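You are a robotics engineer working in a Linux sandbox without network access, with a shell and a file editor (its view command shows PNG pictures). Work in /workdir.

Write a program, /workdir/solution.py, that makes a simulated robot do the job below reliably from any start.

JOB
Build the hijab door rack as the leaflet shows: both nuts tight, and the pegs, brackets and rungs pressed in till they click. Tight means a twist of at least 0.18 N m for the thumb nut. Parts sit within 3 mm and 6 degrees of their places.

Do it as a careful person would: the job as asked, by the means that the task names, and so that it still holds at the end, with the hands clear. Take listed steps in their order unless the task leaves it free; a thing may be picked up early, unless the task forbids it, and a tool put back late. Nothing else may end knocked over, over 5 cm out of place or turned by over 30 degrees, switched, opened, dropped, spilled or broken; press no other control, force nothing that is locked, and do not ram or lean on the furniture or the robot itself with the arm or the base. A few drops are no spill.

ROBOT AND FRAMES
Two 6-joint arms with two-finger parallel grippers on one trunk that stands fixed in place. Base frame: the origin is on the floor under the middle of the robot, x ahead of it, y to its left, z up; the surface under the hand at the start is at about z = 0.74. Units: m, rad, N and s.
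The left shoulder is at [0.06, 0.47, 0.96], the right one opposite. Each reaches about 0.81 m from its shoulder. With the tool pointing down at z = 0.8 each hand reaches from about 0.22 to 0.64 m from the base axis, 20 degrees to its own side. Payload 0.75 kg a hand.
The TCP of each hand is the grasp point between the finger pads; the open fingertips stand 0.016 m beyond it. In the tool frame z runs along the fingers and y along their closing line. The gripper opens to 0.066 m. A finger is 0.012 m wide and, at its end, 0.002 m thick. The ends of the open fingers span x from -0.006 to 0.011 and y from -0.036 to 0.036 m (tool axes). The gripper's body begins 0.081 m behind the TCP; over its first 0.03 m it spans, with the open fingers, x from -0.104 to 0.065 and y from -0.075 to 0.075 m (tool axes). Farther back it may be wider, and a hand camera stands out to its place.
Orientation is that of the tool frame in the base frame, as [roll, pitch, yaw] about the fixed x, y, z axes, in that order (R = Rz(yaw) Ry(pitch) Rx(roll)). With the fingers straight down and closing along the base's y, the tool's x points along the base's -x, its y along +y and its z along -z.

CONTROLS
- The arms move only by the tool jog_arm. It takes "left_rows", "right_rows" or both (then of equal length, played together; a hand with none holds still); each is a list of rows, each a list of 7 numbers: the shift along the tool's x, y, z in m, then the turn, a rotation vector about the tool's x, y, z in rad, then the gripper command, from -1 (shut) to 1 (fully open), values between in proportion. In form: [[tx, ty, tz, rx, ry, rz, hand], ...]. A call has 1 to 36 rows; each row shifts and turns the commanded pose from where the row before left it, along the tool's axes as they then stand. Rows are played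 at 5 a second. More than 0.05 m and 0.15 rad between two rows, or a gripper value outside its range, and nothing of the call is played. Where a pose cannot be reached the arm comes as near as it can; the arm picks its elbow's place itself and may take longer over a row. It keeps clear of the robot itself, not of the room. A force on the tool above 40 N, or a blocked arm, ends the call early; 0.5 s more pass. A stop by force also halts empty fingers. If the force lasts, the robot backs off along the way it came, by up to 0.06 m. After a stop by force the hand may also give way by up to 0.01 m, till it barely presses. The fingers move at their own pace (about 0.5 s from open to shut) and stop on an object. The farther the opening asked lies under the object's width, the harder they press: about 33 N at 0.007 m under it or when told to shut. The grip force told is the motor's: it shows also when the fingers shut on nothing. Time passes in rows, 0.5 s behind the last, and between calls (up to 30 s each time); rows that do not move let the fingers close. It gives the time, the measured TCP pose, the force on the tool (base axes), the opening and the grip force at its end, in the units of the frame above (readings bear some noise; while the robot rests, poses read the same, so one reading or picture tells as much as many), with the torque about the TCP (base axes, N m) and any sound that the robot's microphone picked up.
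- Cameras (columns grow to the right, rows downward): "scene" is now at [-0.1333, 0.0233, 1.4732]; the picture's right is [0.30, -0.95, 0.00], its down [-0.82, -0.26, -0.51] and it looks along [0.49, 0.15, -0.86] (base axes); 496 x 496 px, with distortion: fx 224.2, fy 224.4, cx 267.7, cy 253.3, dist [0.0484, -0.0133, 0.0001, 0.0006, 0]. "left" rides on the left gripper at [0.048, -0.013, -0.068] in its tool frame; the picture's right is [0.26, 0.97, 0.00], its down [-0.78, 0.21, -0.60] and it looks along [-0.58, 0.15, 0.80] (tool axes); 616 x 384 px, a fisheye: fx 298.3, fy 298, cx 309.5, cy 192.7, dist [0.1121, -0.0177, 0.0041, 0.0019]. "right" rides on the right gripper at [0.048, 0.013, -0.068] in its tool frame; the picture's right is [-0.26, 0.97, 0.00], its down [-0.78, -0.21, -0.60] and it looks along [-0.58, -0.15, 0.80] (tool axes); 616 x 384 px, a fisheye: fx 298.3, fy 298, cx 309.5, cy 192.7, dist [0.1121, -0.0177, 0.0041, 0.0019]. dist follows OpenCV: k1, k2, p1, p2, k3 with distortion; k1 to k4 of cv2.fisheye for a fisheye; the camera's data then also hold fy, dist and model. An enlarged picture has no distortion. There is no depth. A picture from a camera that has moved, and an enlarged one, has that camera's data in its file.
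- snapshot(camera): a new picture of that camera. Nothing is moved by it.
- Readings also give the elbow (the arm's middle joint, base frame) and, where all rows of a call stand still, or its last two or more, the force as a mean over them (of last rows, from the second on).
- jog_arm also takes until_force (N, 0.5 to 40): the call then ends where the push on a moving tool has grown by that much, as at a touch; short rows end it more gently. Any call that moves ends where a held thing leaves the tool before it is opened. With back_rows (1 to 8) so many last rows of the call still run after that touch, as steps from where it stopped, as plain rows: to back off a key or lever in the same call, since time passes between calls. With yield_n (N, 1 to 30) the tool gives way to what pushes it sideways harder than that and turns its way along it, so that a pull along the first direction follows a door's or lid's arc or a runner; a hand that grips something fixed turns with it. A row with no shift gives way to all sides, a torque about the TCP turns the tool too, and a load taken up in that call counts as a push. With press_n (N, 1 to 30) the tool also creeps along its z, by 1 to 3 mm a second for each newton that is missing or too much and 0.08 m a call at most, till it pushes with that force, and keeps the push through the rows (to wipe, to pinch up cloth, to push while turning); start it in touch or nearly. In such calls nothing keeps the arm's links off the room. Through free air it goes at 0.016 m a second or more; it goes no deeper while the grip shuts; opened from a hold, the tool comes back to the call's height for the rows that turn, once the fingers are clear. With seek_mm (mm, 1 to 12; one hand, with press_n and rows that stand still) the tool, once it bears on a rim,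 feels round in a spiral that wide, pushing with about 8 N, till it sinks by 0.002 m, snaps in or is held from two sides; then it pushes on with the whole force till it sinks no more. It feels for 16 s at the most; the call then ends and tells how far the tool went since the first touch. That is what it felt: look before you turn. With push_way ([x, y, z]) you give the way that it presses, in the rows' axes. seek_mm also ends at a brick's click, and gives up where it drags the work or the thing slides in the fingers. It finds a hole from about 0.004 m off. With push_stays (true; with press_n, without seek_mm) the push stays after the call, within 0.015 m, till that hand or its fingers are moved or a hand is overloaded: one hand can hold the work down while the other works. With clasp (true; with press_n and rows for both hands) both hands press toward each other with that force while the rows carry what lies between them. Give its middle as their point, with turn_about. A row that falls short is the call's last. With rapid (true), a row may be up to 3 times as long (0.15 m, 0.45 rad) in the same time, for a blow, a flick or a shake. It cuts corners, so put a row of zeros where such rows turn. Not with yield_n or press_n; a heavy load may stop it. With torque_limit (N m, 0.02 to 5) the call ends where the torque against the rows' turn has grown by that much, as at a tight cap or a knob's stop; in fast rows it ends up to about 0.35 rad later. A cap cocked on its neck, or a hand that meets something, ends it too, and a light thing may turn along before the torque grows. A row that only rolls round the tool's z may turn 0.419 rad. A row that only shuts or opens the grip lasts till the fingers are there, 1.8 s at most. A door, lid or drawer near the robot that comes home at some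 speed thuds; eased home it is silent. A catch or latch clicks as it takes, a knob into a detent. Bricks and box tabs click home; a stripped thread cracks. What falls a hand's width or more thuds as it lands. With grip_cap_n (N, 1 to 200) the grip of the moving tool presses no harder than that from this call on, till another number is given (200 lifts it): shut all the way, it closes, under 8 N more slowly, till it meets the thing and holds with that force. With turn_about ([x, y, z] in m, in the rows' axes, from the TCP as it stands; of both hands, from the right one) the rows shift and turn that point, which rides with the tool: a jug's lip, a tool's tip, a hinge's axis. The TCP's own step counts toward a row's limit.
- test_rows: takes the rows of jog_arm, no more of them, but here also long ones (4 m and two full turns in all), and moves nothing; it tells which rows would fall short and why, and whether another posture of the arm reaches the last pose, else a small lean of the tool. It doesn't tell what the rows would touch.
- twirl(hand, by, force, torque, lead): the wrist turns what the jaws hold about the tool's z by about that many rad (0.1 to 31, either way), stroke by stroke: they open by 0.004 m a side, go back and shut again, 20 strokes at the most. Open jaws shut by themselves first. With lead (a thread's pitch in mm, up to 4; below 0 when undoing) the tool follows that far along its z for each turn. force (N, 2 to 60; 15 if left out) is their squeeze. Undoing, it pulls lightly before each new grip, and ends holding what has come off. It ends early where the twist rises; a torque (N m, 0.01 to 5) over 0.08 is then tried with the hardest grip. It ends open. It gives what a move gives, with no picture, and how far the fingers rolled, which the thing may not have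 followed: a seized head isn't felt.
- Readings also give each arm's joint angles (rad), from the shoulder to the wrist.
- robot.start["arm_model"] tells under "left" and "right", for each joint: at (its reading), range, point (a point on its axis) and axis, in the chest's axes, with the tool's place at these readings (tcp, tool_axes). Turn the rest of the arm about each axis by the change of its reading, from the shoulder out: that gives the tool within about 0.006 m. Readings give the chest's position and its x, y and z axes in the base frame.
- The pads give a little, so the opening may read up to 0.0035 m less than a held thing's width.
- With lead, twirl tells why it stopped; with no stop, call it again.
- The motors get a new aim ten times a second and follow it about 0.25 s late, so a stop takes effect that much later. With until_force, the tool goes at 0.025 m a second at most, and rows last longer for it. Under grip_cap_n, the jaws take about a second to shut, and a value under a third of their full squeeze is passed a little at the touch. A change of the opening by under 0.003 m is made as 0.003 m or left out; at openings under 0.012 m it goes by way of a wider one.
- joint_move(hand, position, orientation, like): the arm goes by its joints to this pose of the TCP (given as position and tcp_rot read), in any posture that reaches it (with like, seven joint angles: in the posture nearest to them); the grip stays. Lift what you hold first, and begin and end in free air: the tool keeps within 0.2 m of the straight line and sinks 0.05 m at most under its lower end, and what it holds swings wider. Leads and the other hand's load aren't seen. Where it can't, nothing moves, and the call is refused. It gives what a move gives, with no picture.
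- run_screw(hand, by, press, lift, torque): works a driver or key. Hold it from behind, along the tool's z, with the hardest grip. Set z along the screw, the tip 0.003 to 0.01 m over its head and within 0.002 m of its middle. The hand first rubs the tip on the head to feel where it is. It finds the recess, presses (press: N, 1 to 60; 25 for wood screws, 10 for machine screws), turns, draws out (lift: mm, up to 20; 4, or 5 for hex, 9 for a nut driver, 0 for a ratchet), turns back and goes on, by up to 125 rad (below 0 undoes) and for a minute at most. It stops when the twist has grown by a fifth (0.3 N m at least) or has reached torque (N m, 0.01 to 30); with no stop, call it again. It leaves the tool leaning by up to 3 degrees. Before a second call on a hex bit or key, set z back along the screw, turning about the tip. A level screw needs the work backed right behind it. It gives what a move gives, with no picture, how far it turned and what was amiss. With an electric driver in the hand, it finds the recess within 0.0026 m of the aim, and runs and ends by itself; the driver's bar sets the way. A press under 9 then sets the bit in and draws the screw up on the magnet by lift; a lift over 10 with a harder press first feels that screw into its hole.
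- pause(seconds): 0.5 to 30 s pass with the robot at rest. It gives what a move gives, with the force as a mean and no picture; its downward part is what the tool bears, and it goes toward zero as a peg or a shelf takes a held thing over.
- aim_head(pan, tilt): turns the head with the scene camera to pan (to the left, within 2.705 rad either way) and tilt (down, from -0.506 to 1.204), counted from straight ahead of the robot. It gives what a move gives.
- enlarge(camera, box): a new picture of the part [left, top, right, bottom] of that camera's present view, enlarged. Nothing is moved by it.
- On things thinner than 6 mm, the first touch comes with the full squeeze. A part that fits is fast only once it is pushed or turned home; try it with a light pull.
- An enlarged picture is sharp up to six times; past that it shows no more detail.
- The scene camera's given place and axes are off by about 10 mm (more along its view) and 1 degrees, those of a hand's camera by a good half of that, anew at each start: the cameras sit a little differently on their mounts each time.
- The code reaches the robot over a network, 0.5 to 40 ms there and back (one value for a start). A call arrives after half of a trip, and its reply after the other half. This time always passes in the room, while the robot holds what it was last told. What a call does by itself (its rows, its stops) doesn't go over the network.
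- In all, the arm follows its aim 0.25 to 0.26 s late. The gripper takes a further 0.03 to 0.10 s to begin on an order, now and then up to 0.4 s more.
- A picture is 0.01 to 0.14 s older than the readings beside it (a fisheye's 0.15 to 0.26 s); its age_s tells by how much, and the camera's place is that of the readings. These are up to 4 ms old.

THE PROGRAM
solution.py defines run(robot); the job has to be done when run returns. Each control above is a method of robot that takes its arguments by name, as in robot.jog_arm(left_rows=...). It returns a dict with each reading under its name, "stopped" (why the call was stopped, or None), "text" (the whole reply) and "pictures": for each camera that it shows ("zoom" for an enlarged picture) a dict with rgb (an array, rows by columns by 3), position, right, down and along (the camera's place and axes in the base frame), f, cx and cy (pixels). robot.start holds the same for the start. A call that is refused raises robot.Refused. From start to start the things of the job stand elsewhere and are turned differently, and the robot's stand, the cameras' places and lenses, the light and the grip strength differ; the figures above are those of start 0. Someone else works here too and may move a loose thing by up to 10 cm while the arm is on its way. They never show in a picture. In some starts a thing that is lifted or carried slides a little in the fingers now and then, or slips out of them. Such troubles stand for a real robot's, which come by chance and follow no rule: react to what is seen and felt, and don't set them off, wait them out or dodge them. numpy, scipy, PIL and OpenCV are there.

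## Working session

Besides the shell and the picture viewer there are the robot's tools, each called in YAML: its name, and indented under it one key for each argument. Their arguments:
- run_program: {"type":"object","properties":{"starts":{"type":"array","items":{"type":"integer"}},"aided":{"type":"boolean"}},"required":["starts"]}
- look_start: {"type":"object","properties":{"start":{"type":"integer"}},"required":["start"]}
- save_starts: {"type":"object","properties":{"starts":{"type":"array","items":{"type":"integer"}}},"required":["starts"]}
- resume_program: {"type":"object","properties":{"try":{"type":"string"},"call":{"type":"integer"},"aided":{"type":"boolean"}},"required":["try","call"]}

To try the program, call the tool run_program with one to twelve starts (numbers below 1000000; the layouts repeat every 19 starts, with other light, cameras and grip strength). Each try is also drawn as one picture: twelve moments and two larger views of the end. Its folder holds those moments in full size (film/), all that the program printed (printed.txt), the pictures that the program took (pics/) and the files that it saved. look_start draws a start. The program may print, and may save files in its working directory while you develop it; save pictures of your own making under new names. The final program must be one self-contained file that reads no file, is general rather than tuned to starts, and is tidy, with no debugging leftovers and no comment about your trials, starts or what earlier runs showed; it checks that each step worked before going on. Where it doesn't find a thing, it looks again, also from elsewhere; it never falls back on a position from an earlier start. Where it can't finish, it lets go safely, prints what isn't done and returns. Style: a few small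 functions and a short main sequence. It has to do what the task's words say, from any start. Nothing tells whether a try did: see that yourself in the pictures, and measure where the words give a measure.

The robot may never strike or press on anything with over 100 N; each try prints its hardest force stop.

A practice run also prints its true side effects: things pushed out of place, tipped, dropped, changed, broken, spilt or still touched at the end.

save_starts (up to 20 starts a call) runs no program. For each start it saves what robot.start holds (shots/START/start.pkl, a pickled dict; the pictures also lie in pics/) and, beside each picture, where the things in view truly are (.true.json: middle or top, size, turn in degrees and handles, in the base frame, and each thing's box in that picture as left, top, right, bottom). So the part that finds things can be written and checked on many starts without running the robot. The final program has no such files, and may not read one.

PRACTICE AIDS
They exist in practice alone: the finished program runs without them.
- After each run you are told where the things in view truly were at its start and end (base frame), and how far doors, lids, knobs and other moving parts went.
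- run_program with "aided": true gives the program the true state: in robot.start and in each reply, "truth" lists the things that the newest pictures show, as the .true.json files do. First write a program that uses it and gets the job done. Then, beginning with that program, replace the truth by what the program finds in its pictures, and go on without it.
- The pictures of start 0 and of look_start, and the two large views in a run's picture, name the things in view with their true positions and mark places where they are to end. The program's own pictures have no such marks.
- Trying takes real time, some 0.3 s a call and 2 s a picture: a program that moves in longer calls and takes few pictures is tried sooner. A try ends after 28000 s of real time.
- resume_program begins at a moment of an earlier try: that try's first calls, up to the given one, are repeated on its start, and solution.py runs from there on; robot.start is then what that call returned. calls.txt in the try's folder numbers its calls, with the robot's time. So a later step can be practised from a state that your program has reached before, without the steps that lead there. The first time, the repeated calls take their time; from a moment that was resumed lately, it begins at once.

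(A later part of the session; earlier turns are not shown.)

```bash
cd /workdir && cat src/c_arm.py src/d_find.py src/e_plan.py
```

```text
# ---------------------------------------------------------------- an arm

JOINTS = [0, 1, 3, 4, 5, 6]
SAG = np.array([[0, 0.25, -0.57, 0, 0, 0], [0, 2.7, 0, 1.8, 1.8, 0]]) * DEG
MARGIN = np.array([0.08, 0.005, 0.08, 0.08, 0.08, 0.08])
STIFFNESS = np.array([100, 280, 280, 25, 110, 10])
PLAY = np.array([[0.24, 0.2, 0.5, 0.17, 0.19, 0.38], [0, -1.05, 0, 0, 0, 0]]) * DEG


def difference(A, B):
    """The shift and the turn from pose A to pose B, in the base's axes."""
    return np.r_[B[:3, 3] - A[:3, 3], cv2.Rodrigues(B[:3, :3] @ A[:3, :3].T)[0].ravel()]


class Trouble(Exception):
    """A step went wrong, and may be tried again."""


class Blocked(Trouble):
    """The hand came down on something unforeseen."""


class Arm:
    """One arm. Poses are true ones: the readings' errors are learnt from pictures and taken out."""

    def __init__(self, robot, hand):
        self.robot, self.hand = robot, hand
        model, chest = robot.start['arm_model'][hand], np.array(robot.start['chest position'])
        self.rest, self.limits = np.array(model['at'])[JOINTS], np.array(model['range'])[JOINTS].T
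        self.points, self.axes = np.array(model['point'])[JOINTS] + chest, unit(np.array(model['axis'])[JOINTS])
        self.screws = np.zeros((6, 4, 4))
        self.screws[:, :3, :3] = np.cross(np.eye(3), self.axes[:, None])
        self.screws[:, :3, 3] = np.cross(self.points, self.axes)
        self.tip = pose(model['tcp'] + chest, Rotation.from_matrix(np.array(model['tool_axes']).T).as_matrix())
        self.errors, self.base, self.offsets, self.sights = np.zeros(12), np.eye(4), np.zeros(6), []
        self.opening, self.way, self.hover, self.snaps = OPEN, np.zeros(6), 0.0, 0
        self.read(robot.start)
        self.mount = inv(self.tool) @ View(robot.start['pictures'][hand]).told

    def chain(self, q):
        """The tool's pose as it reads at these joint angles, and its Jacobian."""
        T, points, axes = np.eye(4), [], []
        for screw, point, axis, angle in zip(self.screws, self.points, self.axes, q - self.rest):
            points.append(T[:3, :3] @ point + T[:3, 3])
            axes.append(T[:3, :3] @ axis)
            T = T + T @ screw @ (np.sin(angle) * np.eye(4) + (1 - np.cos(angle)) * screw)
        T = T @ self.tip
        return T, np.r_[np.cross(axes, T[:3, 3] - points).T, np.transpose(axes)]

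    def unchain(self, goal, q):
        """Joint angles near q at which the tool reads as goal, or None."""
        for _ in range(40):
            T, J = self.chain(q)
            miss = difference(T, goal)
            if np.abs(miss).max() < 1e-6:
                return q
            step = np.linalg.solve(J.T @ J + 1e-5 * np.eye(6), J.T @ miss)
            q = q + step * min(1, 0.5 / np.abs(step).max())
            q[2] = max(q[2], 0.1)

    def solve(self, T, near=None):
        """The joint readings that bring the tool to the true pose T, or None."""
        q = self.unchain(inv(self.base) @ T, self.rest if near is None else near + self.offsets)
        if q is not None:
            q = wrap(q - self.offsets)
            if ((q > self.limits[0] + MARGIN) & (q < self.limits[1] - MARGIN)).all():
                return q

    def strain(self, poses):
        """How awkward each of these tool poses is: far out, close in, near the trunk, leaning or turned away."""
        wrists = poses[:, :3, 3] - 0.2 * poses[:, :3, 2] - apply(self.base, self.points[1])
        out, far = np.linalg.norm(wrists[:, :2], axis=1), np.linalg.norm(wrists, axis=1)
        x, z = (poses[:, k, :3] @ HAND.T + poses[:, k, 3:] for k in (0, 2))
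        room = (x + np.maximum(z - 0.85, 0)).min(1)
        lean = np.arccos(np.clip(-poses[:, 2, 2], -1, 1))
        away = wrap(np.arctan2(-poses[:, 1, 0], -poses[:, 0, 0]) - np.arctan2(wrists[:, 1], wrists[:, 0]))
        terms = np.array([(far - 0.555) / 0.02, (0.28 - out) / 0.06, (0.19 - room) / 0.012,
                          lean / 0.4, abs(poses[:, 2, 1]) / 0.25, abs(away) / 1.5])
        return np.where(far > 0.596, np.inf, (np.maximum(terms, 0) ** 2).sum(0))

    def reaches(self, T):
        postures = [self.solve(up(T, height)) for height in (-0.005, 0.05)]
        return all(q is not None and q[4] > 0.3 for q in postures)

    def nearer(self, T):
        """T, drawn as far toward the shoulder as it takes to reach it."""
        poses = (pose((self.points[1] - T[:3, 3]) * (part, part, 0)) @ T for part in np.arange(0, 0.5, 0.02))
        return next((S for S in poses if self.strain(S[None])[0] < 12 and self.reaches(S)), T)

    def read(self, reply):
        self.reply = {key.replace(self.hand + '_', ''): value for key, value in reply.items()}
        told = pose(self.reply['position'], Rotation.from_euler('xyz', self.reply['tcp_rot']).as_matrix())
        rough = np.array(self.reply['joint angles'])[JOINTS]
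        fine = self.unchain(told, rough)
        self.q = fine if fine is not None and np.abs(fine - rough).max() < 0.02 else rough
        self.gap = self.reply['finger_gap']

    def place(self, q):
        return self.base @ self.chain(q + self.offsets)[0]

    @property
    def tool(self):
        return self.place(self.q)

    @property
    def goal(self):
        return self.place(self.plan)

    def call(self, control, **options):
        self.read(getattr(self.robot, control)(**options))
        self.snaps += 'snap' in self.reply['text'].partition('heard')[2]

    def jog(self, steps):
        rows = [[*map(float, step), 2 * self.opening / OPEN - 1] for step in steps]
        self.call('jog_arm', **{self.hand + '_rows': rows})

    def aim(self, q):
        """The joint angles to ask for, so that the joints come to rest at q for all their sag and friction."""
        self.way = np.clip(0.8 * self.way + (q + self.bias - self.asked) / (0.3 * DEG), -1, 1)
        self.plan, self.asked, lever = q, q + self.bias, self.chain(q)[1][2]
        return self.asked + SAG[0] + SAG[1] * lever + (PLAY[0] + PLAY[1] * lever) * self.way

    def posture(self, T, near=None):
        q = self.solve(T, near)
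        if q is None:
            raise Trouble(f'the {self.hand} arm cannot reach there')
        return q

    def travel(self, T):
        """Go through free air to T, by the joints."""
        self.asked, self.bias = self.q, np.zeros(6)
        self.lead = self.aim(self.posture(T))
        goal = self.chain(self.lead)[0]
        self.call('joint_move', hand=self.hand, position=goal[:3, 3].tolist(),
                  orientation=Rotation.from_matrix(goal[:3, :3]).as_euler('xyz').tolist(),
                  like=np.insert(self.lead, 2, 0).tolist())
        self.go_on()

    def go_on(self):
        if self.reply['stopped']:
            raise Trouble(self.reply['stopped'])

    def follow(self, leads):
        """Play the way through these postures; if the arm falls short, reckon on from where it is."""
        poses, short = [self.chain(self.lead)[0]], False
        for q in leads:
            count = int(np.linalg.norm(difference(poses[-1], self.chain(q)[0]) / np.repeat([0.045, 0.135], 3))) + 1
            poses += [self.chain(between)[0] for between in np.linspace(self.lead, q, count + 1)[1:]]
            self.lead = q
        steps = [twist(inv(a) @ b) for a, b in zip(poses, poses[1:])]
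        for k in range(0, len(steps), 36):
            self.jog(steps[k:k + 36])
            self.go_on()
            short = short or 'out of reach' in self.reply['text']
        if short:
            self.travel(self.tool)

    def route(self, first, T, pace):
        """The postures on the straight way from the posture first to T, turning as the joints allow."""
        last, start = self.posture(T), self.place(first)[:3, 3]
        count = int(max(np.linalg.norm(T[:3, 3] - start) / pace, np.linalg.norm(last - first) / 0.09)) + 1
        for part in np.arange(1, count + 1) / count:
            q = first + (last - first) * part
            yield self.posture(pose(start + (T[:3, 3] - start) * part, self.place(q)[:3, :3]), q)

    def line(self, *goals, pace=0.025):
        """Go straight from goal to goal."""
        routes, leads = [[self.plan]], []
        for T in goals:
            routes.append(list(self.route(routes[-1][-1], T, pace)))
        for T, route in zip(goals, routes[1:]):
            if np.linalg.norm((T - self.goal)[:3, 3]) > 0.05:
                self.bias = np.zeros(6)
            leads += [self.aim(q) for q in route]
        self.follow(leads)

    def rise(self, height):
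        """Go straight up from wherever a touch has left the tool, and take up the reckoning again."""
        count = int(height / 0.015) + 1
        self.jog([[*self.tool[2, :3] * height / count, 0, 0, 0]] * count)
        self.travel(self.tool)

    def bear(self, forces, point):
        """Push with about these forces in turn at this point of the tool, as far down as it now is."""
        T, J = self.chain(self.q + self.offsets)
        lever = T[:3, :3] @ point
        q = self.posture(up(self.goal, -self.miss(point)[2] - self.hover), self.plan)
        self.asked = q + self.bias
        rest = self.aim(q)
        self.follow([rest + J.T @ np.r_[force, np.cross(lever, force)] / STIFFNESS for force in forces])

    def press(self, travel):
        """Bear down on what the shut fingertips touch, harder and harder, till it snaps in."""
        floor, before = apply(self.tool, TIP)[2] - travel, self.snaps
        for force in range(8, 45, 5):
            self.bear([(0, 0, -force)] * 2, TIP)
            note('  press', force, self.reply['contact_force'], self.miss(TIP) / MM, apply(self.tool, TIP)[2] / MM)  # DEV
            astray = np.linalg.norm(self.miss(TIP)[:2]) > 4 * MM or apply(self.tool, TIP)[2] < floor
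            if self.snaps > before or astray or np.linalg.norm(self.reply['contact_force']) > 34:
                break
        self.bear([(0, 0, 0)], TIP)

    def miss(self, point):
        return apply(self.goal, point) - apply(self.tool, point)

    def steer(self, point, drop=0.0):
        """Take out most of how far this point of the tool is off sideways, while going down by drop."""
        T, J = self.chain(self.q + self.offsets)
        ease = np.array([0.1, drop > 0, drop > 0, 2, 2, 0])
        sway = (J[:3] + np.cross(J[3:].T, T[:3, :3] @ point).T) * ease
        fix = self.miss(point) * [0.7, 0.7, 0]
        fix /= max(1, np.linalg.norm(fix) / (2 * MM))
        self.bias = self.bias + ease * (sway.T @ np.linalg.solve(sway @ sway.T + 0.004 * np.eye(3), fix))
        self.line(up(self.goal, -drop))
        if self.reply['contact_force'][2] > 20:
            raise Blocked('the hand has met something')

    def land(self, T, point, tolerance, beyond=0.0):
        """Come down to T in small steps, with this point of the tool true sideways.

        The joints stick and jump when they turn round, so a poor approach is begun again from above.
        """
        for tries in range(4):
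            self.bias = np.zeros(6)
            self.line(up(T, 0.026), up(T, 0.014))
            for _ in range(9):
                gap, aside = apply(self.tool, point)[2] - apply(T, point)[2], np.linalg.norm(self.miss(point)[:2])
                if gap < 4 * MM:
                    break
                self.steer(point, 3 * MM)
            note('  land', gap / MM, self.miss(point) / MM)  # DEV
            if aside < tolerance * (1 + tries / 5):
                break
        self.hover = np.clip(-self.miss(point)[2], 0, 2 * MM)
        self.line(up(self.goal, -gap - beyond))

    def centre(self, T, point):
        """Go to T near by, but keep the height, and stay there with this point of the tool true sideways."""
        self.line(up(T, (self.goal - T)[2, 3]))
        self.relax()
        for _ in range(5):
            if np.linalg.norm(self.miss(point)[:2]) > MM:
                self.steer(point)

    def relax(self):
        """Take off the extra that the last move needed against friction, lest the joints creep on."""
        self.way = np.zeros(6)
        self.follow([self.aim(self.plan)])

    def wind(self, angle):
        """Roll the hand about its own axis; above zero tightens."""
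        count = int(abs(angle) / 0.41) + 1
        self.plan, self.asked, self.lead = (q - np.eye(6)[5] * angle for q in (self.plan, self.asked, self.lead))
        self.jog([np.eye(6)[5] * angle / count] * count + [np.zeros(6)] * 2)
        self.go_on()

    def grip(self, opening):
        self.opening = opening
        self.jog([np.zeros(6)] * 2)
        self.go_on()

    def look(self):
        self.call('pause', seconds=0.5)
        view = View(self.robot.snapshot(camera=self.hand)['pictures'][self.hand], self.tool @ self.mount)
        view.blinds = [(solid.at(self.tool), MM) for solid in finger_shape(self.gap).solids]
        return view

    def find_mount(self):
        """Learn where the camera truly sits on the hand, from the fingers' edges in its picture."""
        view = View(self.robot.snapshot(camera=self.hand)['pictures'][self.hand], self.mount)
        T, match = locate(view, finger_shape(self.gap), np.eye(4), np.eye(4), (7, 6, 8, 0.6, 0.6, 0.6), 40000, 30)
        if match < 0.62:
            raise Trouble(f'the {self.hand} fingers are not to be made out')
        self.mount = inv(T) @ self.mount

    def mounted(self, errors):
        return pose(self.points[0] + errors[:3], errors[3:6]) @ pose(-self.points[0])

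    def learn(self, camera):
        """Refit the joints' offsets, knowing where the camera now truly is."""
        self.sights.append((self.q, camera @ inv(self.mount)))
        scatter_ = np.repeat([MM, 0.3 * DEG], 3)
        spread = np.r_[0.015, 0.015, 0.003, [0.008] * 3, [0.06] * 6]

        def misses(x):
            base = self.mounted(x)
            return np.r_[np.ravel([difference(base @ self.chain(q + x[6:])[0], T) / scatter_
                                   for q, T in self.sights]), x / spread]
        x = least_squares(misses, self.errors, loss='soft_l1').x
        self.errors, self.base, self.offsets = x, self.mounted(x), x[6:]
        note('learn', x[:3] / MM, x[3:] / DEG, 'res', misses(x)[:-12].reshape(-1, 6).std(0))  # DEV


# ---------------------------------------------------------------- finding things with the head's camera

TILES = [(0.21, 0.23), (0.52, 0.18), (-0.13, 0.22)]
NEAR, FAR, WALL = 0.22, 0.76, 0.66
FLAT = np.array([0.005, 0.005, 1e-4, 1e-3, 1e-3, 0.15])


def moved(T, offsets):
    poses = np.tile(T, (len(offsets), 1, 1))
    poses[:, :3, 3] += offsets
    return poses


def level(T):
    return shift(*T[:2, 3], TABLE) @ spin(heading(T))


def zoom(robot, scene, y, half):
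    uv = scene.pixels(grid((NEAR, FAR), (y - half, y + half), TABLE))
    middle, size = (uv.max(0) + uv.min(0)) / 2, np.ptp(uv, axis=0).max() / 2
    return View(robot.enlarge(camera='scene', box=np.r_[middle - size, middle + size].tolist())['pictures']['zoom'])


def find_frame(views, spread):
    """The frame's pose; spread tells how far the pictures' own pose may be off in height and tilt."""
    spots = grid(np.arange(0.3, 0.62, 0.012), np.arange(0.05, 0.38, 0.012), TABLE)
    spots = spots[np.argsort(np.linalg.norm(spots - spots.mean(0), axis=1))]
    guesses = np.array([moved(spin(angle * DEG), spots) for angle in range(0, 360, 4)])
    scores = np.concatenate([views[0].rate(FRAME, poses, 9) for poses in guesses])
    guesses = guesses.reshape(-1, 4, 4)[np.argsort(-scores)[:16]]
    spread = [0.03, 0.03, *spread, 0.1]
    T = max((fit(views[:1], FRAME, T, spread, (12, 6, 3, 1.5)) for T in guesses), key=MATCH)[0]
    T, match, _ = fit(views, FRAME, T, spread, (3, 1.5, 0.8))
    note('frame found', match, mm(T))  # DEV
    if match < 0.55:
        raise Trouble('the frame is not to be seen')
    return T


def add_tints(views):
    """Give each picture the hue of its pixels, counted from that of the table top."""
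    for view in views:
        view.tints = -np.diff(np.log(view.image + 4), axis=2)
    uv = views[0].pixels(grid(np.arange(0.3, 0.65, 0.005), np.arange(0.05, 0.4, 0.005), TABLE))
    u, v = uv[views[0].inside(uv)].astype(int).T
    wood = np.median(views[0].tints[v, u], 0)
    for view in views:
        view.tints = view.tints - wood


def like(view, tint):
    width = 0.07 + 0.25 * np.linalg.norm(tint)
    return np.exp(-0.5 * (np.linalg.norm(view.tints - tint, axis=2) / width) ** 4)[None]


def wooden(view):
    return np.linalg.norm(view.tints - (0.03, 0.08), axis=2) < 0.16


def guess_parts(view, kind, rests, y, half):
    """The poses in one picture at which both colour and edges suggest such a part, with their scores."""
    colour, found = like(view, kind.tint), []
    steps = np.arange(-0.04, 0.04, 3.3 * MM if kind.hull.radius < 0.1 else 5 * MM)
    offsets = grid(steps, steps)
    offsets = offsets[np.argsort(np.linalg.norm(offsets, axis=1))]
    for cell in grid(np.arange(NEAR + 0.04, FAR, 0.08), np.arange(y - half + 0.04, y + half, 0.08)):
        for rest in rests:
            poses = moved(kind.centred(rest, cell), offsets)
            shares = view.lookup(colour, poses, kind.core)
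            if shares.max() > 0.5:
                poses, shares = poses[shares > 0.5], shares[shares > 0.5]
                scores = view.rate(kind.shape, poses, 3, 48) * np.sqrt(shares)
                found += [(scores[i], poses[i], view) for i in np.argsort(-scores)[:5]]
    return found


def judge(view, kind, T):
    """Fit a guess, and score it by its edges, its colour and the wood round it."""
    foot = shift(*kind.middle(T))
    S, match, _ = fit([view], kind.shape.at(inv(foot) @ T), foot, FLAT, (3, 1.5, 0.8), 2.0)
    T = S @ inv(foot) @ T
    mask = np.zeros(view.rgb.shape[:2], np.uint8)
    cv2.fillConvexPoly(mask, cv2.convexHull(view.pixels(apply(T, kind.dots)).round().astype(np.int32)), 1)
    round_it = cv2.dilate(mask, np.ones((13, 13))) > cv2.dilate(mask, np.ones((5, 5)))
    wood = max((wooden(view) & round_it).sum() / (round_it.sum() + 1), 0.3)
    colour = view.lookup(like(view, kind.tint), T[None], kind.core)[0]
    return np.sqrt(match * view.rate(kind.shape, T[None], 1)[0] * colour * wood), T


def find_parts(views, kind, rests, count, taken):
    """Up to count parts of this kind that lie in one of these ways, and not where there are solids already."""
    rests = kind.headings(rests, int(np.clip(4 * MM / kind.hull.radius / DEG, 3, 15)))
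    guesses = [guess for view, tile in zip(views, TILES) for guess in guess_parts(view, kind, rests, *tile)]
    tried, fits, parts = np.zeros((0, 3)), [], []
    for _, T, view in sorted(guesses, key=lambda guess: -guess[0]):
        crowd = (np.linalg.norm(tried - kind.middle(T), axis=1) < 12 * MM).sum()
        if len(fits) < 20 * count + 50 and crowd < 4 and is_free(kind, T, taken):
            tried = np.r_[tried, [kind.middle(T)]]
            fits.append(judge(view, kind, T))
    for score, T in sorted(fits, key=lambda found: -found[0]):
        if score > 0.25 and is_free(kind, T, taken + [kind.hull.at(S) for S in parts]):
            parts.append(T)
            if len(parts) < count + 2:  # DEV
                note('  part', kind.name, score, kind.middle(T) / MM, T[2, 2], heading(T) / DEG)  # DEV
    return parts[:count]


def is_free(kind, T, solids):
    core = apply(T, kind.core)
    return all(solid.depth(core).min() > 0 for solid in solids)


def find_edge(view):
    """How far ahead the table's top begins."""
    light = view.image.sum(2)
    top = (wooden(view) & (light > 0.72 * np.median(light[wooden(view)]))).astype(float)[None]
    xs = np.arange(0.18, 0.34, 0.002)
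    shares = view.lookup(top, moved(np.eye(4), grid(xs, [0])), grid([0], np.arange(0.08, 0.36, 0.01), TABLE))
    return xs[np.argmax(shares > 0.6)]


def find_clutter(views, known):
    """Points in the bulky things that are neither table nor known, taken to be as tall as they may be."""
    points = []
    for view, (y, half) in zip(views, TILES):
        strange = (np.linalg.norm(view.tints, axis=2) > 0.13).astype(np.uint8)
        bulky = cv2.morphologyEx(cv2.medianBlur(strange, 9), cv2.MORPH_OPEN, disc(33))
        column = grid(np.arange(NEAR + 0.08, FAR, 0.008), np.arange(y - half - 0.1, y + half, 0.008), TABLE)
        column = column[cKDTree(known[:, :2]).query(column[:, :2])[0] > 0.035]
        for _ in range(7):
            column = column[view.lookup(bulky[None], moved(np.eye(4), column), np.zeros((1, 3))) > 0]
            points.append(column)
            column = column + (0, 0, 0.01)
    points = np.concatenate(points)
    wall = points[(points[:, 1] > WALL) & (points[:, 2] == TABLE)]
    return np.concatenate([points] + [wall + (0, 0, z) for z in np.arange(0.08, 0.25, 0.02)])


# ---------------------------------------------------------------- choosing a grasp

Choice = namedtuple('Choice', 'strain arm grip opening poses')


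def is_clear(T, opening, dots):
    """Whether the gripper at T keeps off the table and off these points."""
    near = apply(inv(T), dots)
    pieces = (BODY.solids, 10 * MM, 6 * MM), (finger_shape(opening).solids, -3 * MM, MM)
    return all(apply(T, solid.corners)[:, 2].min() > TABLE + low and solid.depth(near).min() > margin
               for solids, low, margin in pieces for solid in solids)


def choose(arm, grips, stops, dots, least=40):
    """The easiest, best balanced and roomiest grip that serves at each stop (poses to pick one from), or None."""
    options, best = [], None
    for grip, wanted in grips:
        strains = [arm.strain(poses @ grip) + (grip[0, 3] / 0.08) ** 2 for poses in stops]
        for opening in np.unique(np.clip((wanted, wanted - SLACK / 2), 0, OPEN)):
            toll = 2 * (wanted - opening) / MM
            options.append((toll + sum(strain.min() for strain in strains), toll, grip, opening, strains))
    for bound, total, grip, opening, strains in sorted(options, key=lambda option: option[0]):
        if bound >= least:
            break
        chosen = []
        for poses, strain in zip(stops, strains):
            usable = (i for i in np.argsort(strain) if total + strain[i] < least
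                      and is_clear(poses[i] @ grip, opening, dots) and arm.reaches(poses[i] @ grip))
            i = next(usable, None)
            if i is None:
                break
            total, chosen = total + strain[i], chosen + [poses[i]]
        else:
            best, least = Choice(total, arm, grip, opening, chosen), total
    return best


def must(choice, name):
    if not choice:
        raise Trouble(f'the hand cannot get at the {name}')
    return choice
```

```bash
cd /workdir && sed -n 1,360p src/f_job.py
```

```text
# ---------------------------------------------------------------- the bench: what lies where

PARK = {'left': shift(0.25, 0.5, 1.05) @ DOWN, 'right': shift(0.3, -0.42, 1.05) @ DOWN}
LOOKS = {'left': [(-100, 0, 200, 0, 0), (-40, 60, 130, -50, 0), (-100, 30, 130, 40, 0), (-80, -40, 130, 0, -15),
                  (0, 120, 110, -30, 10), (20, 60, 150, 10, -20)],
         'right': [(-40, -90, 210, 65, -25), (-70, -160, 140, 20, -10), (0, -120, 130, 90, -25),
                   (-60, -40, 140, 60, -35), (20, -180, 180, 110, -20), (-70, -170, 120, 90, 0)]}
HEAD_AIMS = [(0.2, 0.75), (0.3, 0.85), (0.22, 0.95)]
TOP_HANDLES = [(grip, OPEN) for grip in holds([(x, 110, 2) for x in (-25, -75, -105)], (0,), (10, 20), 18, 4)]
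BOTTOM_HANDLES = [(grip, 0.031) for grip in holds([(0, -127.4, 2)], (0,), (0, 10, 20), 18, 4)]
YARD = grid((0.1, 0.07, 0.04, 0), (-0.085, -0.05, -0.015))
LOOKOUTS = [(grip, OPEN) for grip in holds([(0, 0, 0)], (0,), (0, 20, 40), 70, -15)]
Part = namedtuple('Part', 'kind pose')


def others(parts, but):
    """These parts, but for the one at this pose."""
    return [Part(kind, T) for kind, T in parts if but is None or np.linalg.norm(kind.middle(T) - kind.middle(but)) > MM]


class Bench:
    """The arms, the frame with what is fitted to it, the loose parts and the one that is held."""

    def __init__(self, robot):
        self.robot, self.left, self.right = robot, Arm(robot, 'left'), Arm(robot, 'right')
        self.arm, self.frame, self.fitted, self.loose, self.load = None, None, [], [], None
        self.levellings, self.edge, self.clutter, self.homes = {}, None, np.zeros((0, 3)), None
        self.vacated, self.heard = [], 0

    def clicks(self):
        return self.left.snaps + self.right.snaps

    def built(self):
        return [Part(kind, self.frame @ seat) for kind, seat in self.fitted]

    def missing(self, kind):
        return sum(other is kind for other, _ in STEPS) - sum(other is kind for other, _ in self.fitted + self.loose)

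    def solids(self):
        return FRAME.at(self.frame).solids + [kind.hull.at(T) for kind, T in self.built() + self.loose]

    def dots(self, but=None):
        """Points all over what stands in the way, but for the part at this pose."""
        parts = [apply(T, kind.dots) for kind, T in others(self.built() + self.loose, but)]
        return np.concatenate([self.clutter, *parts] + [apply(self.frame, FRAME_DOTS)] * (but is not self.frame))

    def use(self, arm):
        """One arm works at a time; the other waits out of the way and out of the head's view."""
        if self.arm not in (None, arm):
            glide(self, self.arm, PARK[self.arm.hand])
        self.arm = arm
        return arm


class Load:
    """A part in the fingers."""

    def __init__(self, choice, kind, origin):
        self.arm, self.kind, self.origin, self.opening = choice.arm, kind, origin, choice.opening
        self.hold, self.width, self.seat = inv(self.arm.tool) @ origin, kind.width(choice.grip), None
        self.hold[1, 3] -= kind.middle(self.hold)[1]

    @property
    def pose(self):
        return self.arm.tool @ self.hold

    @property
    def lead(self):
        return apply(self.hold, self.kind.lead)

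    def is_held(self):
        return abs(self.arm.gap - self.width) < 5 * MM

    def see(self, view):
        """See how it now sits in the fingers."""
        pivot, T, match = self.arm.tool @ shift(*TIP * 0.75), self.pose, 0
        for spread in ((2.5, 0.7, 2.5, 1.5, 4, 3), (6, 1, 6, 3, 15, 10), (3, 2, 3, 12, 8, 12)):
            if match < 0.55:
                T, match = max((T, match), locate(view, self.kind.close, self.pose, pivot, spread), key=MATCH)
        show('held', view, [(self.kind.shape, T)])  # DEV
        note('held', self.kind.name, match, mm(shift(*-TIP) @ inv(self.arm.tool) @ T @ inv(self.hold) @ shift(*TIP)))  # DEV
        if match < 0.45 or not self.is_held():
            raise Trouble(f'the {self.kind.name} does not sit in the fingers as it did')
        self.hold = inv(self.arm.tool) @ T
        view.blinds += [(solid.at(T), MM) for solid in self.kind.shape.solids]


def photograph(bench, pan, tilt):
    """The head's pictures of the table, set level by the frame in them, whose pose is noted."""
    scene = View(bench.robot.aim_head(pan=pan, tilt=tilt)['pictures'].get('scene')
                 or bench.robot.snapshot(camera='scene')['pictures']['scene'])
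    views = [zoom(bench.robot, scene, *tile) for tile in TILES]
    keep('survey', dict(zooms=[view.picture for view in views], truth=bench.robot.truth))  # DEV
    if (pan, tilt) not in bench.levellings:
        T, eye = find_frame(views, (0.03, 0.03, 0.03)), scene.told[:3, 3]
        righting = pose(eye, np.cross(T[:3, 2], (0, 0, 1))) @ pose(-eye)
        bench.levellings[pan, tilt] = up(righting, TABLE - (righting @ T)[2, 3])
    for view in views:
        view.camera = bench.levellings[pan, tilt] @ view.told
    bench.frame = level(find_frame(views, (5e-4, 2e-3, 2e-3)))
    add_tints(views)
    return views


def survey(bench):
    """With both arms out of the way, photograph the table; from other angles if the frame does not show."""
    bench.use(None)
    for aim in HEAD_AIMS[:-1]:
        with suppress(Trouble):
            return photograph(bench, *aim)
    return photograph(bench, *HEAD_AIMS[-1])


def take_stock(bench):
    """Find all the parts as they are laid out, the table's edge and what else stands about."""
    views, bench.loose = survey(bench), []
    for kind, count in ((NUT, 2), (RUNG, 3), (STRIP, 1), (BRACKET, 6), (PLATE, 2)):
        bench.loose += [Part(kind, T) for T in find_parts(views, kind, kind.rests[:1], count, bench.solids())]
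    strips = [T for kind, T in bench.loose if kind is STRIP]
    if not strips:
        raise Trouble('the pegs are not to be seen')
    bench.loose = [part for part in bench.loose if part.kind is not STRIP] + [Part(PEG, strips[0] @ T) for T in SOCKETS]
    sight_rungs(bench, views)
    bench.edge = find_edge(views[0])
    bench.clutter = np.r_[find_clutter(views, bench.dots()), apply(strips[0], STRIP_BASE.dots())]
    for view in views:  # DEV
        show(f'stock{views.index(view)}', view, [(kind.shape, T) for kind, T in bench.loose] + [(FRAME, bench.frame)])  # DEV


def sight_rungs(bench, views):
    """See anew where the rungs lie along their length, which only the head's camera can tell."""
    def refit(view, T):
        return locate(view, RUNG.shape, T, T, (2, 2, 0.1, 0.1, 0.1, 0.5), 200, 1)

    def slide(view, T):
        poses = refit(view, T)[0] @ moved(np.eye(4), grid(sorted(np.arange(-0.12, 0.12, 0.002), key=abs), [0]))
        S, match = refit(view, poses[np.argmax(view.rate(RUNG.shape, poses, 2, 400))])
        return S, match * view.inside(view.pixels(apply(S, RUNG.hull.corners))).all()
    for k, (kind, T) in enumerate(bench.loose):
        if kind is RUNG:
            S, match = max((slide(view, T) for view in views), key=MATCH)
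            note('sighted', match, mm(inv(T) @ S))  # DEV
            bench.loose[k] = Part(kind, S if match > 0.45 else T)


def see_frame(bench, view):
    """The frame's pose as the hand in use now has to reckon with it."""
    view.blinds += [(solid.at(T), MM) for kind, T in bench.built() for solid in kind.shape.solids]
    pivot = shift(*bench.arm.tool[:2, 3], TABLE)
    for spread, tries in (((3, 3, 2, 0.3, 0.3, 0.6), 1), ((10, 10, 2, 0.3, 0.3, 3), 8)):
        T, match = locate(view, FRAME, bench.frame, pivot, spread, tries=tries)
        if match > 0.45:
            show('frame', view, [(FRAME, T)])  # DEV
            bench.frame = level(T)
            return T
    show('noframe', view, [(FRAME, T)])  # DEV
    raise Trouble('the frame is not where it was')


# ---------------------------------------------------------------- moving about

def is_safe(bench, T, dots):
    """Whether the hand in use, and what it holds, pass well clear of everything at T."""
    low = [apply(T, TIP)[None]] + ([apply(T @ bench.load.hold, bench.load.kind.dots)] if bench.load else [])
    low = np.concatenate(low)
    return (low[:, 2].min() > TABLE + 0.029 and dots.query(low)[0].min() > 10 * MM
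            and is_clear(up(T, -8 * MM), round(max(bench.arm.opening, bench.arm.gap), 3), dots.data))


def glide(bench, arm, T):
    """Go up, across and down to T, no higher than what stands in between asks."""
    dots = cKDTree(bench.dots())
    for height in np.arange(TABLE + 0.04, 1.06, 0.01):
        first, last = (up(S, max(0, height - S[2, 3])) for S in (arm.goal, T))
        if all(is_safe(bench, arm.place(q), dots) for q in [arm.posture(first), *arm.route(arm.posture(first), last, 0.015)]):
            return arm.line(first, last, T)
    raise Trouble('there is no clear way')


def calibrate(bench, arm):
    """Learn where the arm truly is, by looking at the frame from several postures."""
    bench.use(arm)
    arm.sights, before = [], bench.frame
    for x, y, z, yaw, tilt in LOOKS[arm.hand]:
        arm.travel(arm.nearer(pose(before[:3, 3] + np.multiply((x, y, z), MM)) @ spin(yaw * DEG) @ pitch(tilt * DEG) @ DOWN))
        view = arm.look()
        spread = np.repeat((4, 1.2) if arm.sights else (14, 3), 3)
        T, match = locate(view, FRAME, before, view.camera, spread, count=6000)
        show('sight', view, [(FRAME, T)])  # DEV
        if match > 0.6:
            arm.learn(before @ inv(T) @ view.camera)
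    arm.travel(arm.tool)
    survey(bench)
    if len(arm.sights) < 5 or apart(FRAME_DOTS, before, bench.frame) > 2 * MM:
        raise Trouble(f'the {arm.hand} hand did not get a steady view of the frame')


def frame_homes(bench):
    """Two poses for the frame, between the parts on its left and the rungs on its right.

    At the first the left hand can stand upright over both studs; at the second the table bears all of it.
    """
    shoulder = apply(bench.left.base, bench.left.points[1])
    rungs = max((apply(T, kind.dots)[:, 1].max() for kind, T in bench.loose if kind is RUNG), default=-1)
    y = min([T[1, 3] - (0.21 if kind is PEG else 0.19) for kind, T in bench.loose
             if kind in (PEG, NUT) and T[1, 3] > bench.frame[1, 3]], default=bench.frame[1, 3])
    y = max(y, rungs + 0.175)
    x = shoulder[0] + np.clip(np.sqrt(0.578 ** 2 - (shoulder[1] - y + STUDS[1][0] * MM) ** 2) - STUDS[1][1] * MM, 0.265, 0.33)
    places = (x, y), (max(bench.edge + 0.138, x, shoulder[0] + 0.3), np.clip(rungs + 0.2, y - 0.06, y))
    return [shift(*place, TABLE) @ spin(-np.pi / 2) for place in places]


def plan_slide(bench, goal):
    """The left hand's grip on the top bar for a slide to this pose, stooping no more than need be.

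    Where that bar is hemmed in, a short pull by the bottom bar.
    """
    arm, frame, dots = bench.left, bench.frame[None], bench.dots(bench.frame)
    postures = [arm.solve(bench.frame @ grip) for grip, _ in TOP_HANDLES]
    stoops = [np.inf if q is None else max(q[1], 62 * DEG) for q in postures]
    handles = [handle for handle, stoop in zip(TOP_HANDLES, stoops) if stoop < min(stoops) + DEG]
    return must(choose(arm, handles, [frame, goal[None]], dots)
                or choose(arm, BOTTOM_HANDLES, [frame, shift(-0.04) @ frame], dots), 'frame')


def move_frame(bench, goal):
    """Slide the frame, unless it lies near enough to this pose."""
    for slack in (20, 12, 12, 20, 20):
        if apart(FRAME_DOTS, goal, bench.frame) < slack * MM:
            return
        slide, arm = plan_slide(bench, goal), bench.use(bench.left)
        arm.opening = slide.opening
        glide(bench, arm, up(bench.frame @ slide.grip, 0.035))
        arm.land(see_frame(bench, arm.look()) @ slide.grip, TIP, 2 * MM)
        arm.grip(0)
        if arm.gap < slide.opening - 0.021:
            raise Trouble('the frame is not in the fingers')
        arm.line(slide.poses[1] @ slide.grip, pace=0.012)
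        arm.grip(slide.opening)
        bench.frame = slide.poses[1]
        arm.line(up(arm.goal, 0.05))
        survey(bench)
        note('frame moved', goal[:2, 3] / MM, mm(inv(goal) @ bench.frame))  # DEV
    raise Trouble('the frame does not slide')


# ---------------------------------------------------------------- looking for a lost part

def overlook(bench):
    """Pictures of the whole table by the hands' cameras, which see behind what the head's cannot."""
    views = []
    for y, _ in TILES:
        arm = bench.use(bench.left if y > 0 else bench.right)
        arm.opening = OPEN
        glide(bench, arm, arm.nearer(shift(0.4, y, 0.97) @ pitch(15 * DEG) @ DOWN))
        views.append(arm.look())
        add_tints(views[-1:])
    keep('overlook', dict(zooms=[view.picture for view in views], cameras=[view.camera for view in views]))  # DEV
    return views


def examine(bench, kind, spot, ways, least=0.55):
    """Look from near by whether a part of this kind lies at the spot, and in which of these ways."""
    choices = (choose(arm, LOOKOUTS, [shift(*spot) @ ROUND], bench.dots()) for arm in (bench.left, bench.right))
    choice = min(filter(None, choices), key=lambda choice: choice.strain, default=None)
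    if choice:
        arm, arm.opening = bench.use(choice.arm), OPEN
        glide(bench, arm, choice.poses[0] @ choice.grip)
        view, guesses = arm.look(), [kind.centred(T, spot) for T in ways]
        keep('examine', dict(picture=view.picture, camera=view.camera, blinds=[(s.corners, m) for s, m in view.blinds], spot=spot, kind=kind.name))  # DEV
        T, match = max((locate(view, kind.close, T, shift(*kind.middle(T)), (8, 8, 1, 4, 4, 6), 800, 2) for T in guesses), key=MATCH)
        if match < 0.65:
            T, match = locate(view, kind.close, T, shift(*kind.middle(T)), (3, 3, 3, 15, 15, 10), 6000, 20)
        note('EXAMINED', kind.name, match, kind.middle(T) / MM, T[2, :3])  # DEV
        show('examined', view, [(kind.shape, T)])  # DEV
        if match > least and is_free(kind, T, bench.solids()):
            bench.loose.append(Part(kind, T))


def find_missing(bench, kind):
    """Look for those parts of this kind that are not where they were, however they may lie now."""
    for look, least in ((survey, 0.64), (overlook, 0.55)):
        if bench.missing(kind):
            for T in find_parts(look(bench), kind, kind.anyhow, bench.missing(kind) + 3, bench.solids()):
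                known = any(np.linalg.norm((other.middle(S) - kind.middle(T))[:2]) < 0.02 for other, S in bench.loose)
                if bench.missing(kind) and not known:
                    examine(bench, kind, kind.middle(T), kind.headings(kind.anyhow, 15), least)


# ---------------------------------------------------------------- handling a part

def take(bench, kind, choice):
    """Pick up the part at the choice's first pose."""
    arm, noted, grip = bench.use(choice.arm), choice.poses[0], choice.grip
    arm.opening = choice.opening
    glide(bench, arm, up(noted @ grip @ shift(z=-0.025), 0.015))
    view, bench.loose = arm.look(), others(bench.loose, noted)
    spread = (4, 4, 0.7, 0.2, 0.2, 1) if kind is RUNG else (4, 4, 1.5, 0.5, 0.5, 6)
    T, match = locate(view, kind.close, noted, shift(*kind.middle(noted)), spread)
    show('loose', view, [(kind.shape, T)])  # DEV
    if match < 0.45:
        raise Trouble(f'the {kind.name} is not where it was')
    if np.linalg.norm(kind.middle(T) - kind.middle(noted)) > 8 * MM:
        bench.loose.append(Part(kind, T))
        raise Trouble(f'the {kind.name} has shifted')
    try:
        arm.land(T @ grip, TIP, 1.5 * MM)
    except Blocked:
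        bench.clutter = np.r_[bench.clutter, apply(arm.tool, TIP + grid([0], (-arm.gap / 2, arm.gap / 2)))]
        raise
    arm.grip(0)
    bench.load = Load(choice, kind, T)
    note('gripped', arm.gap / MM, bench.load.width / MM, mm(inv(T @ grip) @ arm.tool))  # DEV
    if not bench.load.is_held():
        raise Trouble(f'the {kind.name} is not in the fingers')
    arm.line(up(arm.goal, 0.025), pace=0.008)
    if kind is BRACKET:
        bench.vacated.append(T[:3, 3])


def let_go(bench):
    arm, opening = bench.load.arm, bench.load.opening
    bench.load = None
    arm.grip(opening)
    arm.line(up(arm.goal, 0.035))


def put_down(bench, T):
    """Set the held part down at T."""
    load, arm, kind = bench.load, bench.use(bench.load.arm), bench.load.kind
    tool = T @ inv(load.hold)
    glide(bench, arm, up(tool, 0.032))
    with suppress(Trouble):
        load.see(arm.look())
    tool = pose(kind.middle(T) - kind.middle(tool @ load.hold)) @ tool
    arm.land(up(tool, max(0, TABLE + MM - apply(tool, TIP)[2])), load.lead, 2 * MM)
    arm.bear([(0, 0, -2)] * 2 + [(0, 0, 0)], load.lead)
    note('put down', mm(inv(T) @ load.pose))  # DEV
    bench.loose.append(Part(kind, kind.centred(spin(heading(load.pose @ inv(T))) @ T, kind.middle(load.pose))))
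    let_go(bench)


def spots(bench, kind, rest, places):
    """The poses at which the part would lie free at one of these places."""
    taken = cKDTree(bench.dots()[:, :2])
    poses = (kind.centred(T, place) for place in places for T in turned([rest], 15))
    return np.array([T for T in poses if apply(T, kind.dots)[:, 0].min() > bench.edge + 0.01
                     and taken.query(apply(T, kind.hull.corners)[:, :2])[0].min() > 0.02])


def carries(bench, kind, parts, goals, least):
    """For each arm and each of these loose parts, the easiest way to bring it to one of the goals."""
    choices = (choose(arm, kind.grips, [T @ kind.turns, goals], bench.dots(T), least)
               for arm in (bench.left, bench.right) for T in parts if len(goals))
    return sorted(filter(None, choices), key=lambda choice: choice.strain + (choice.arm is bench.right))


def plan_raising(bench, kind, T, goals):
```

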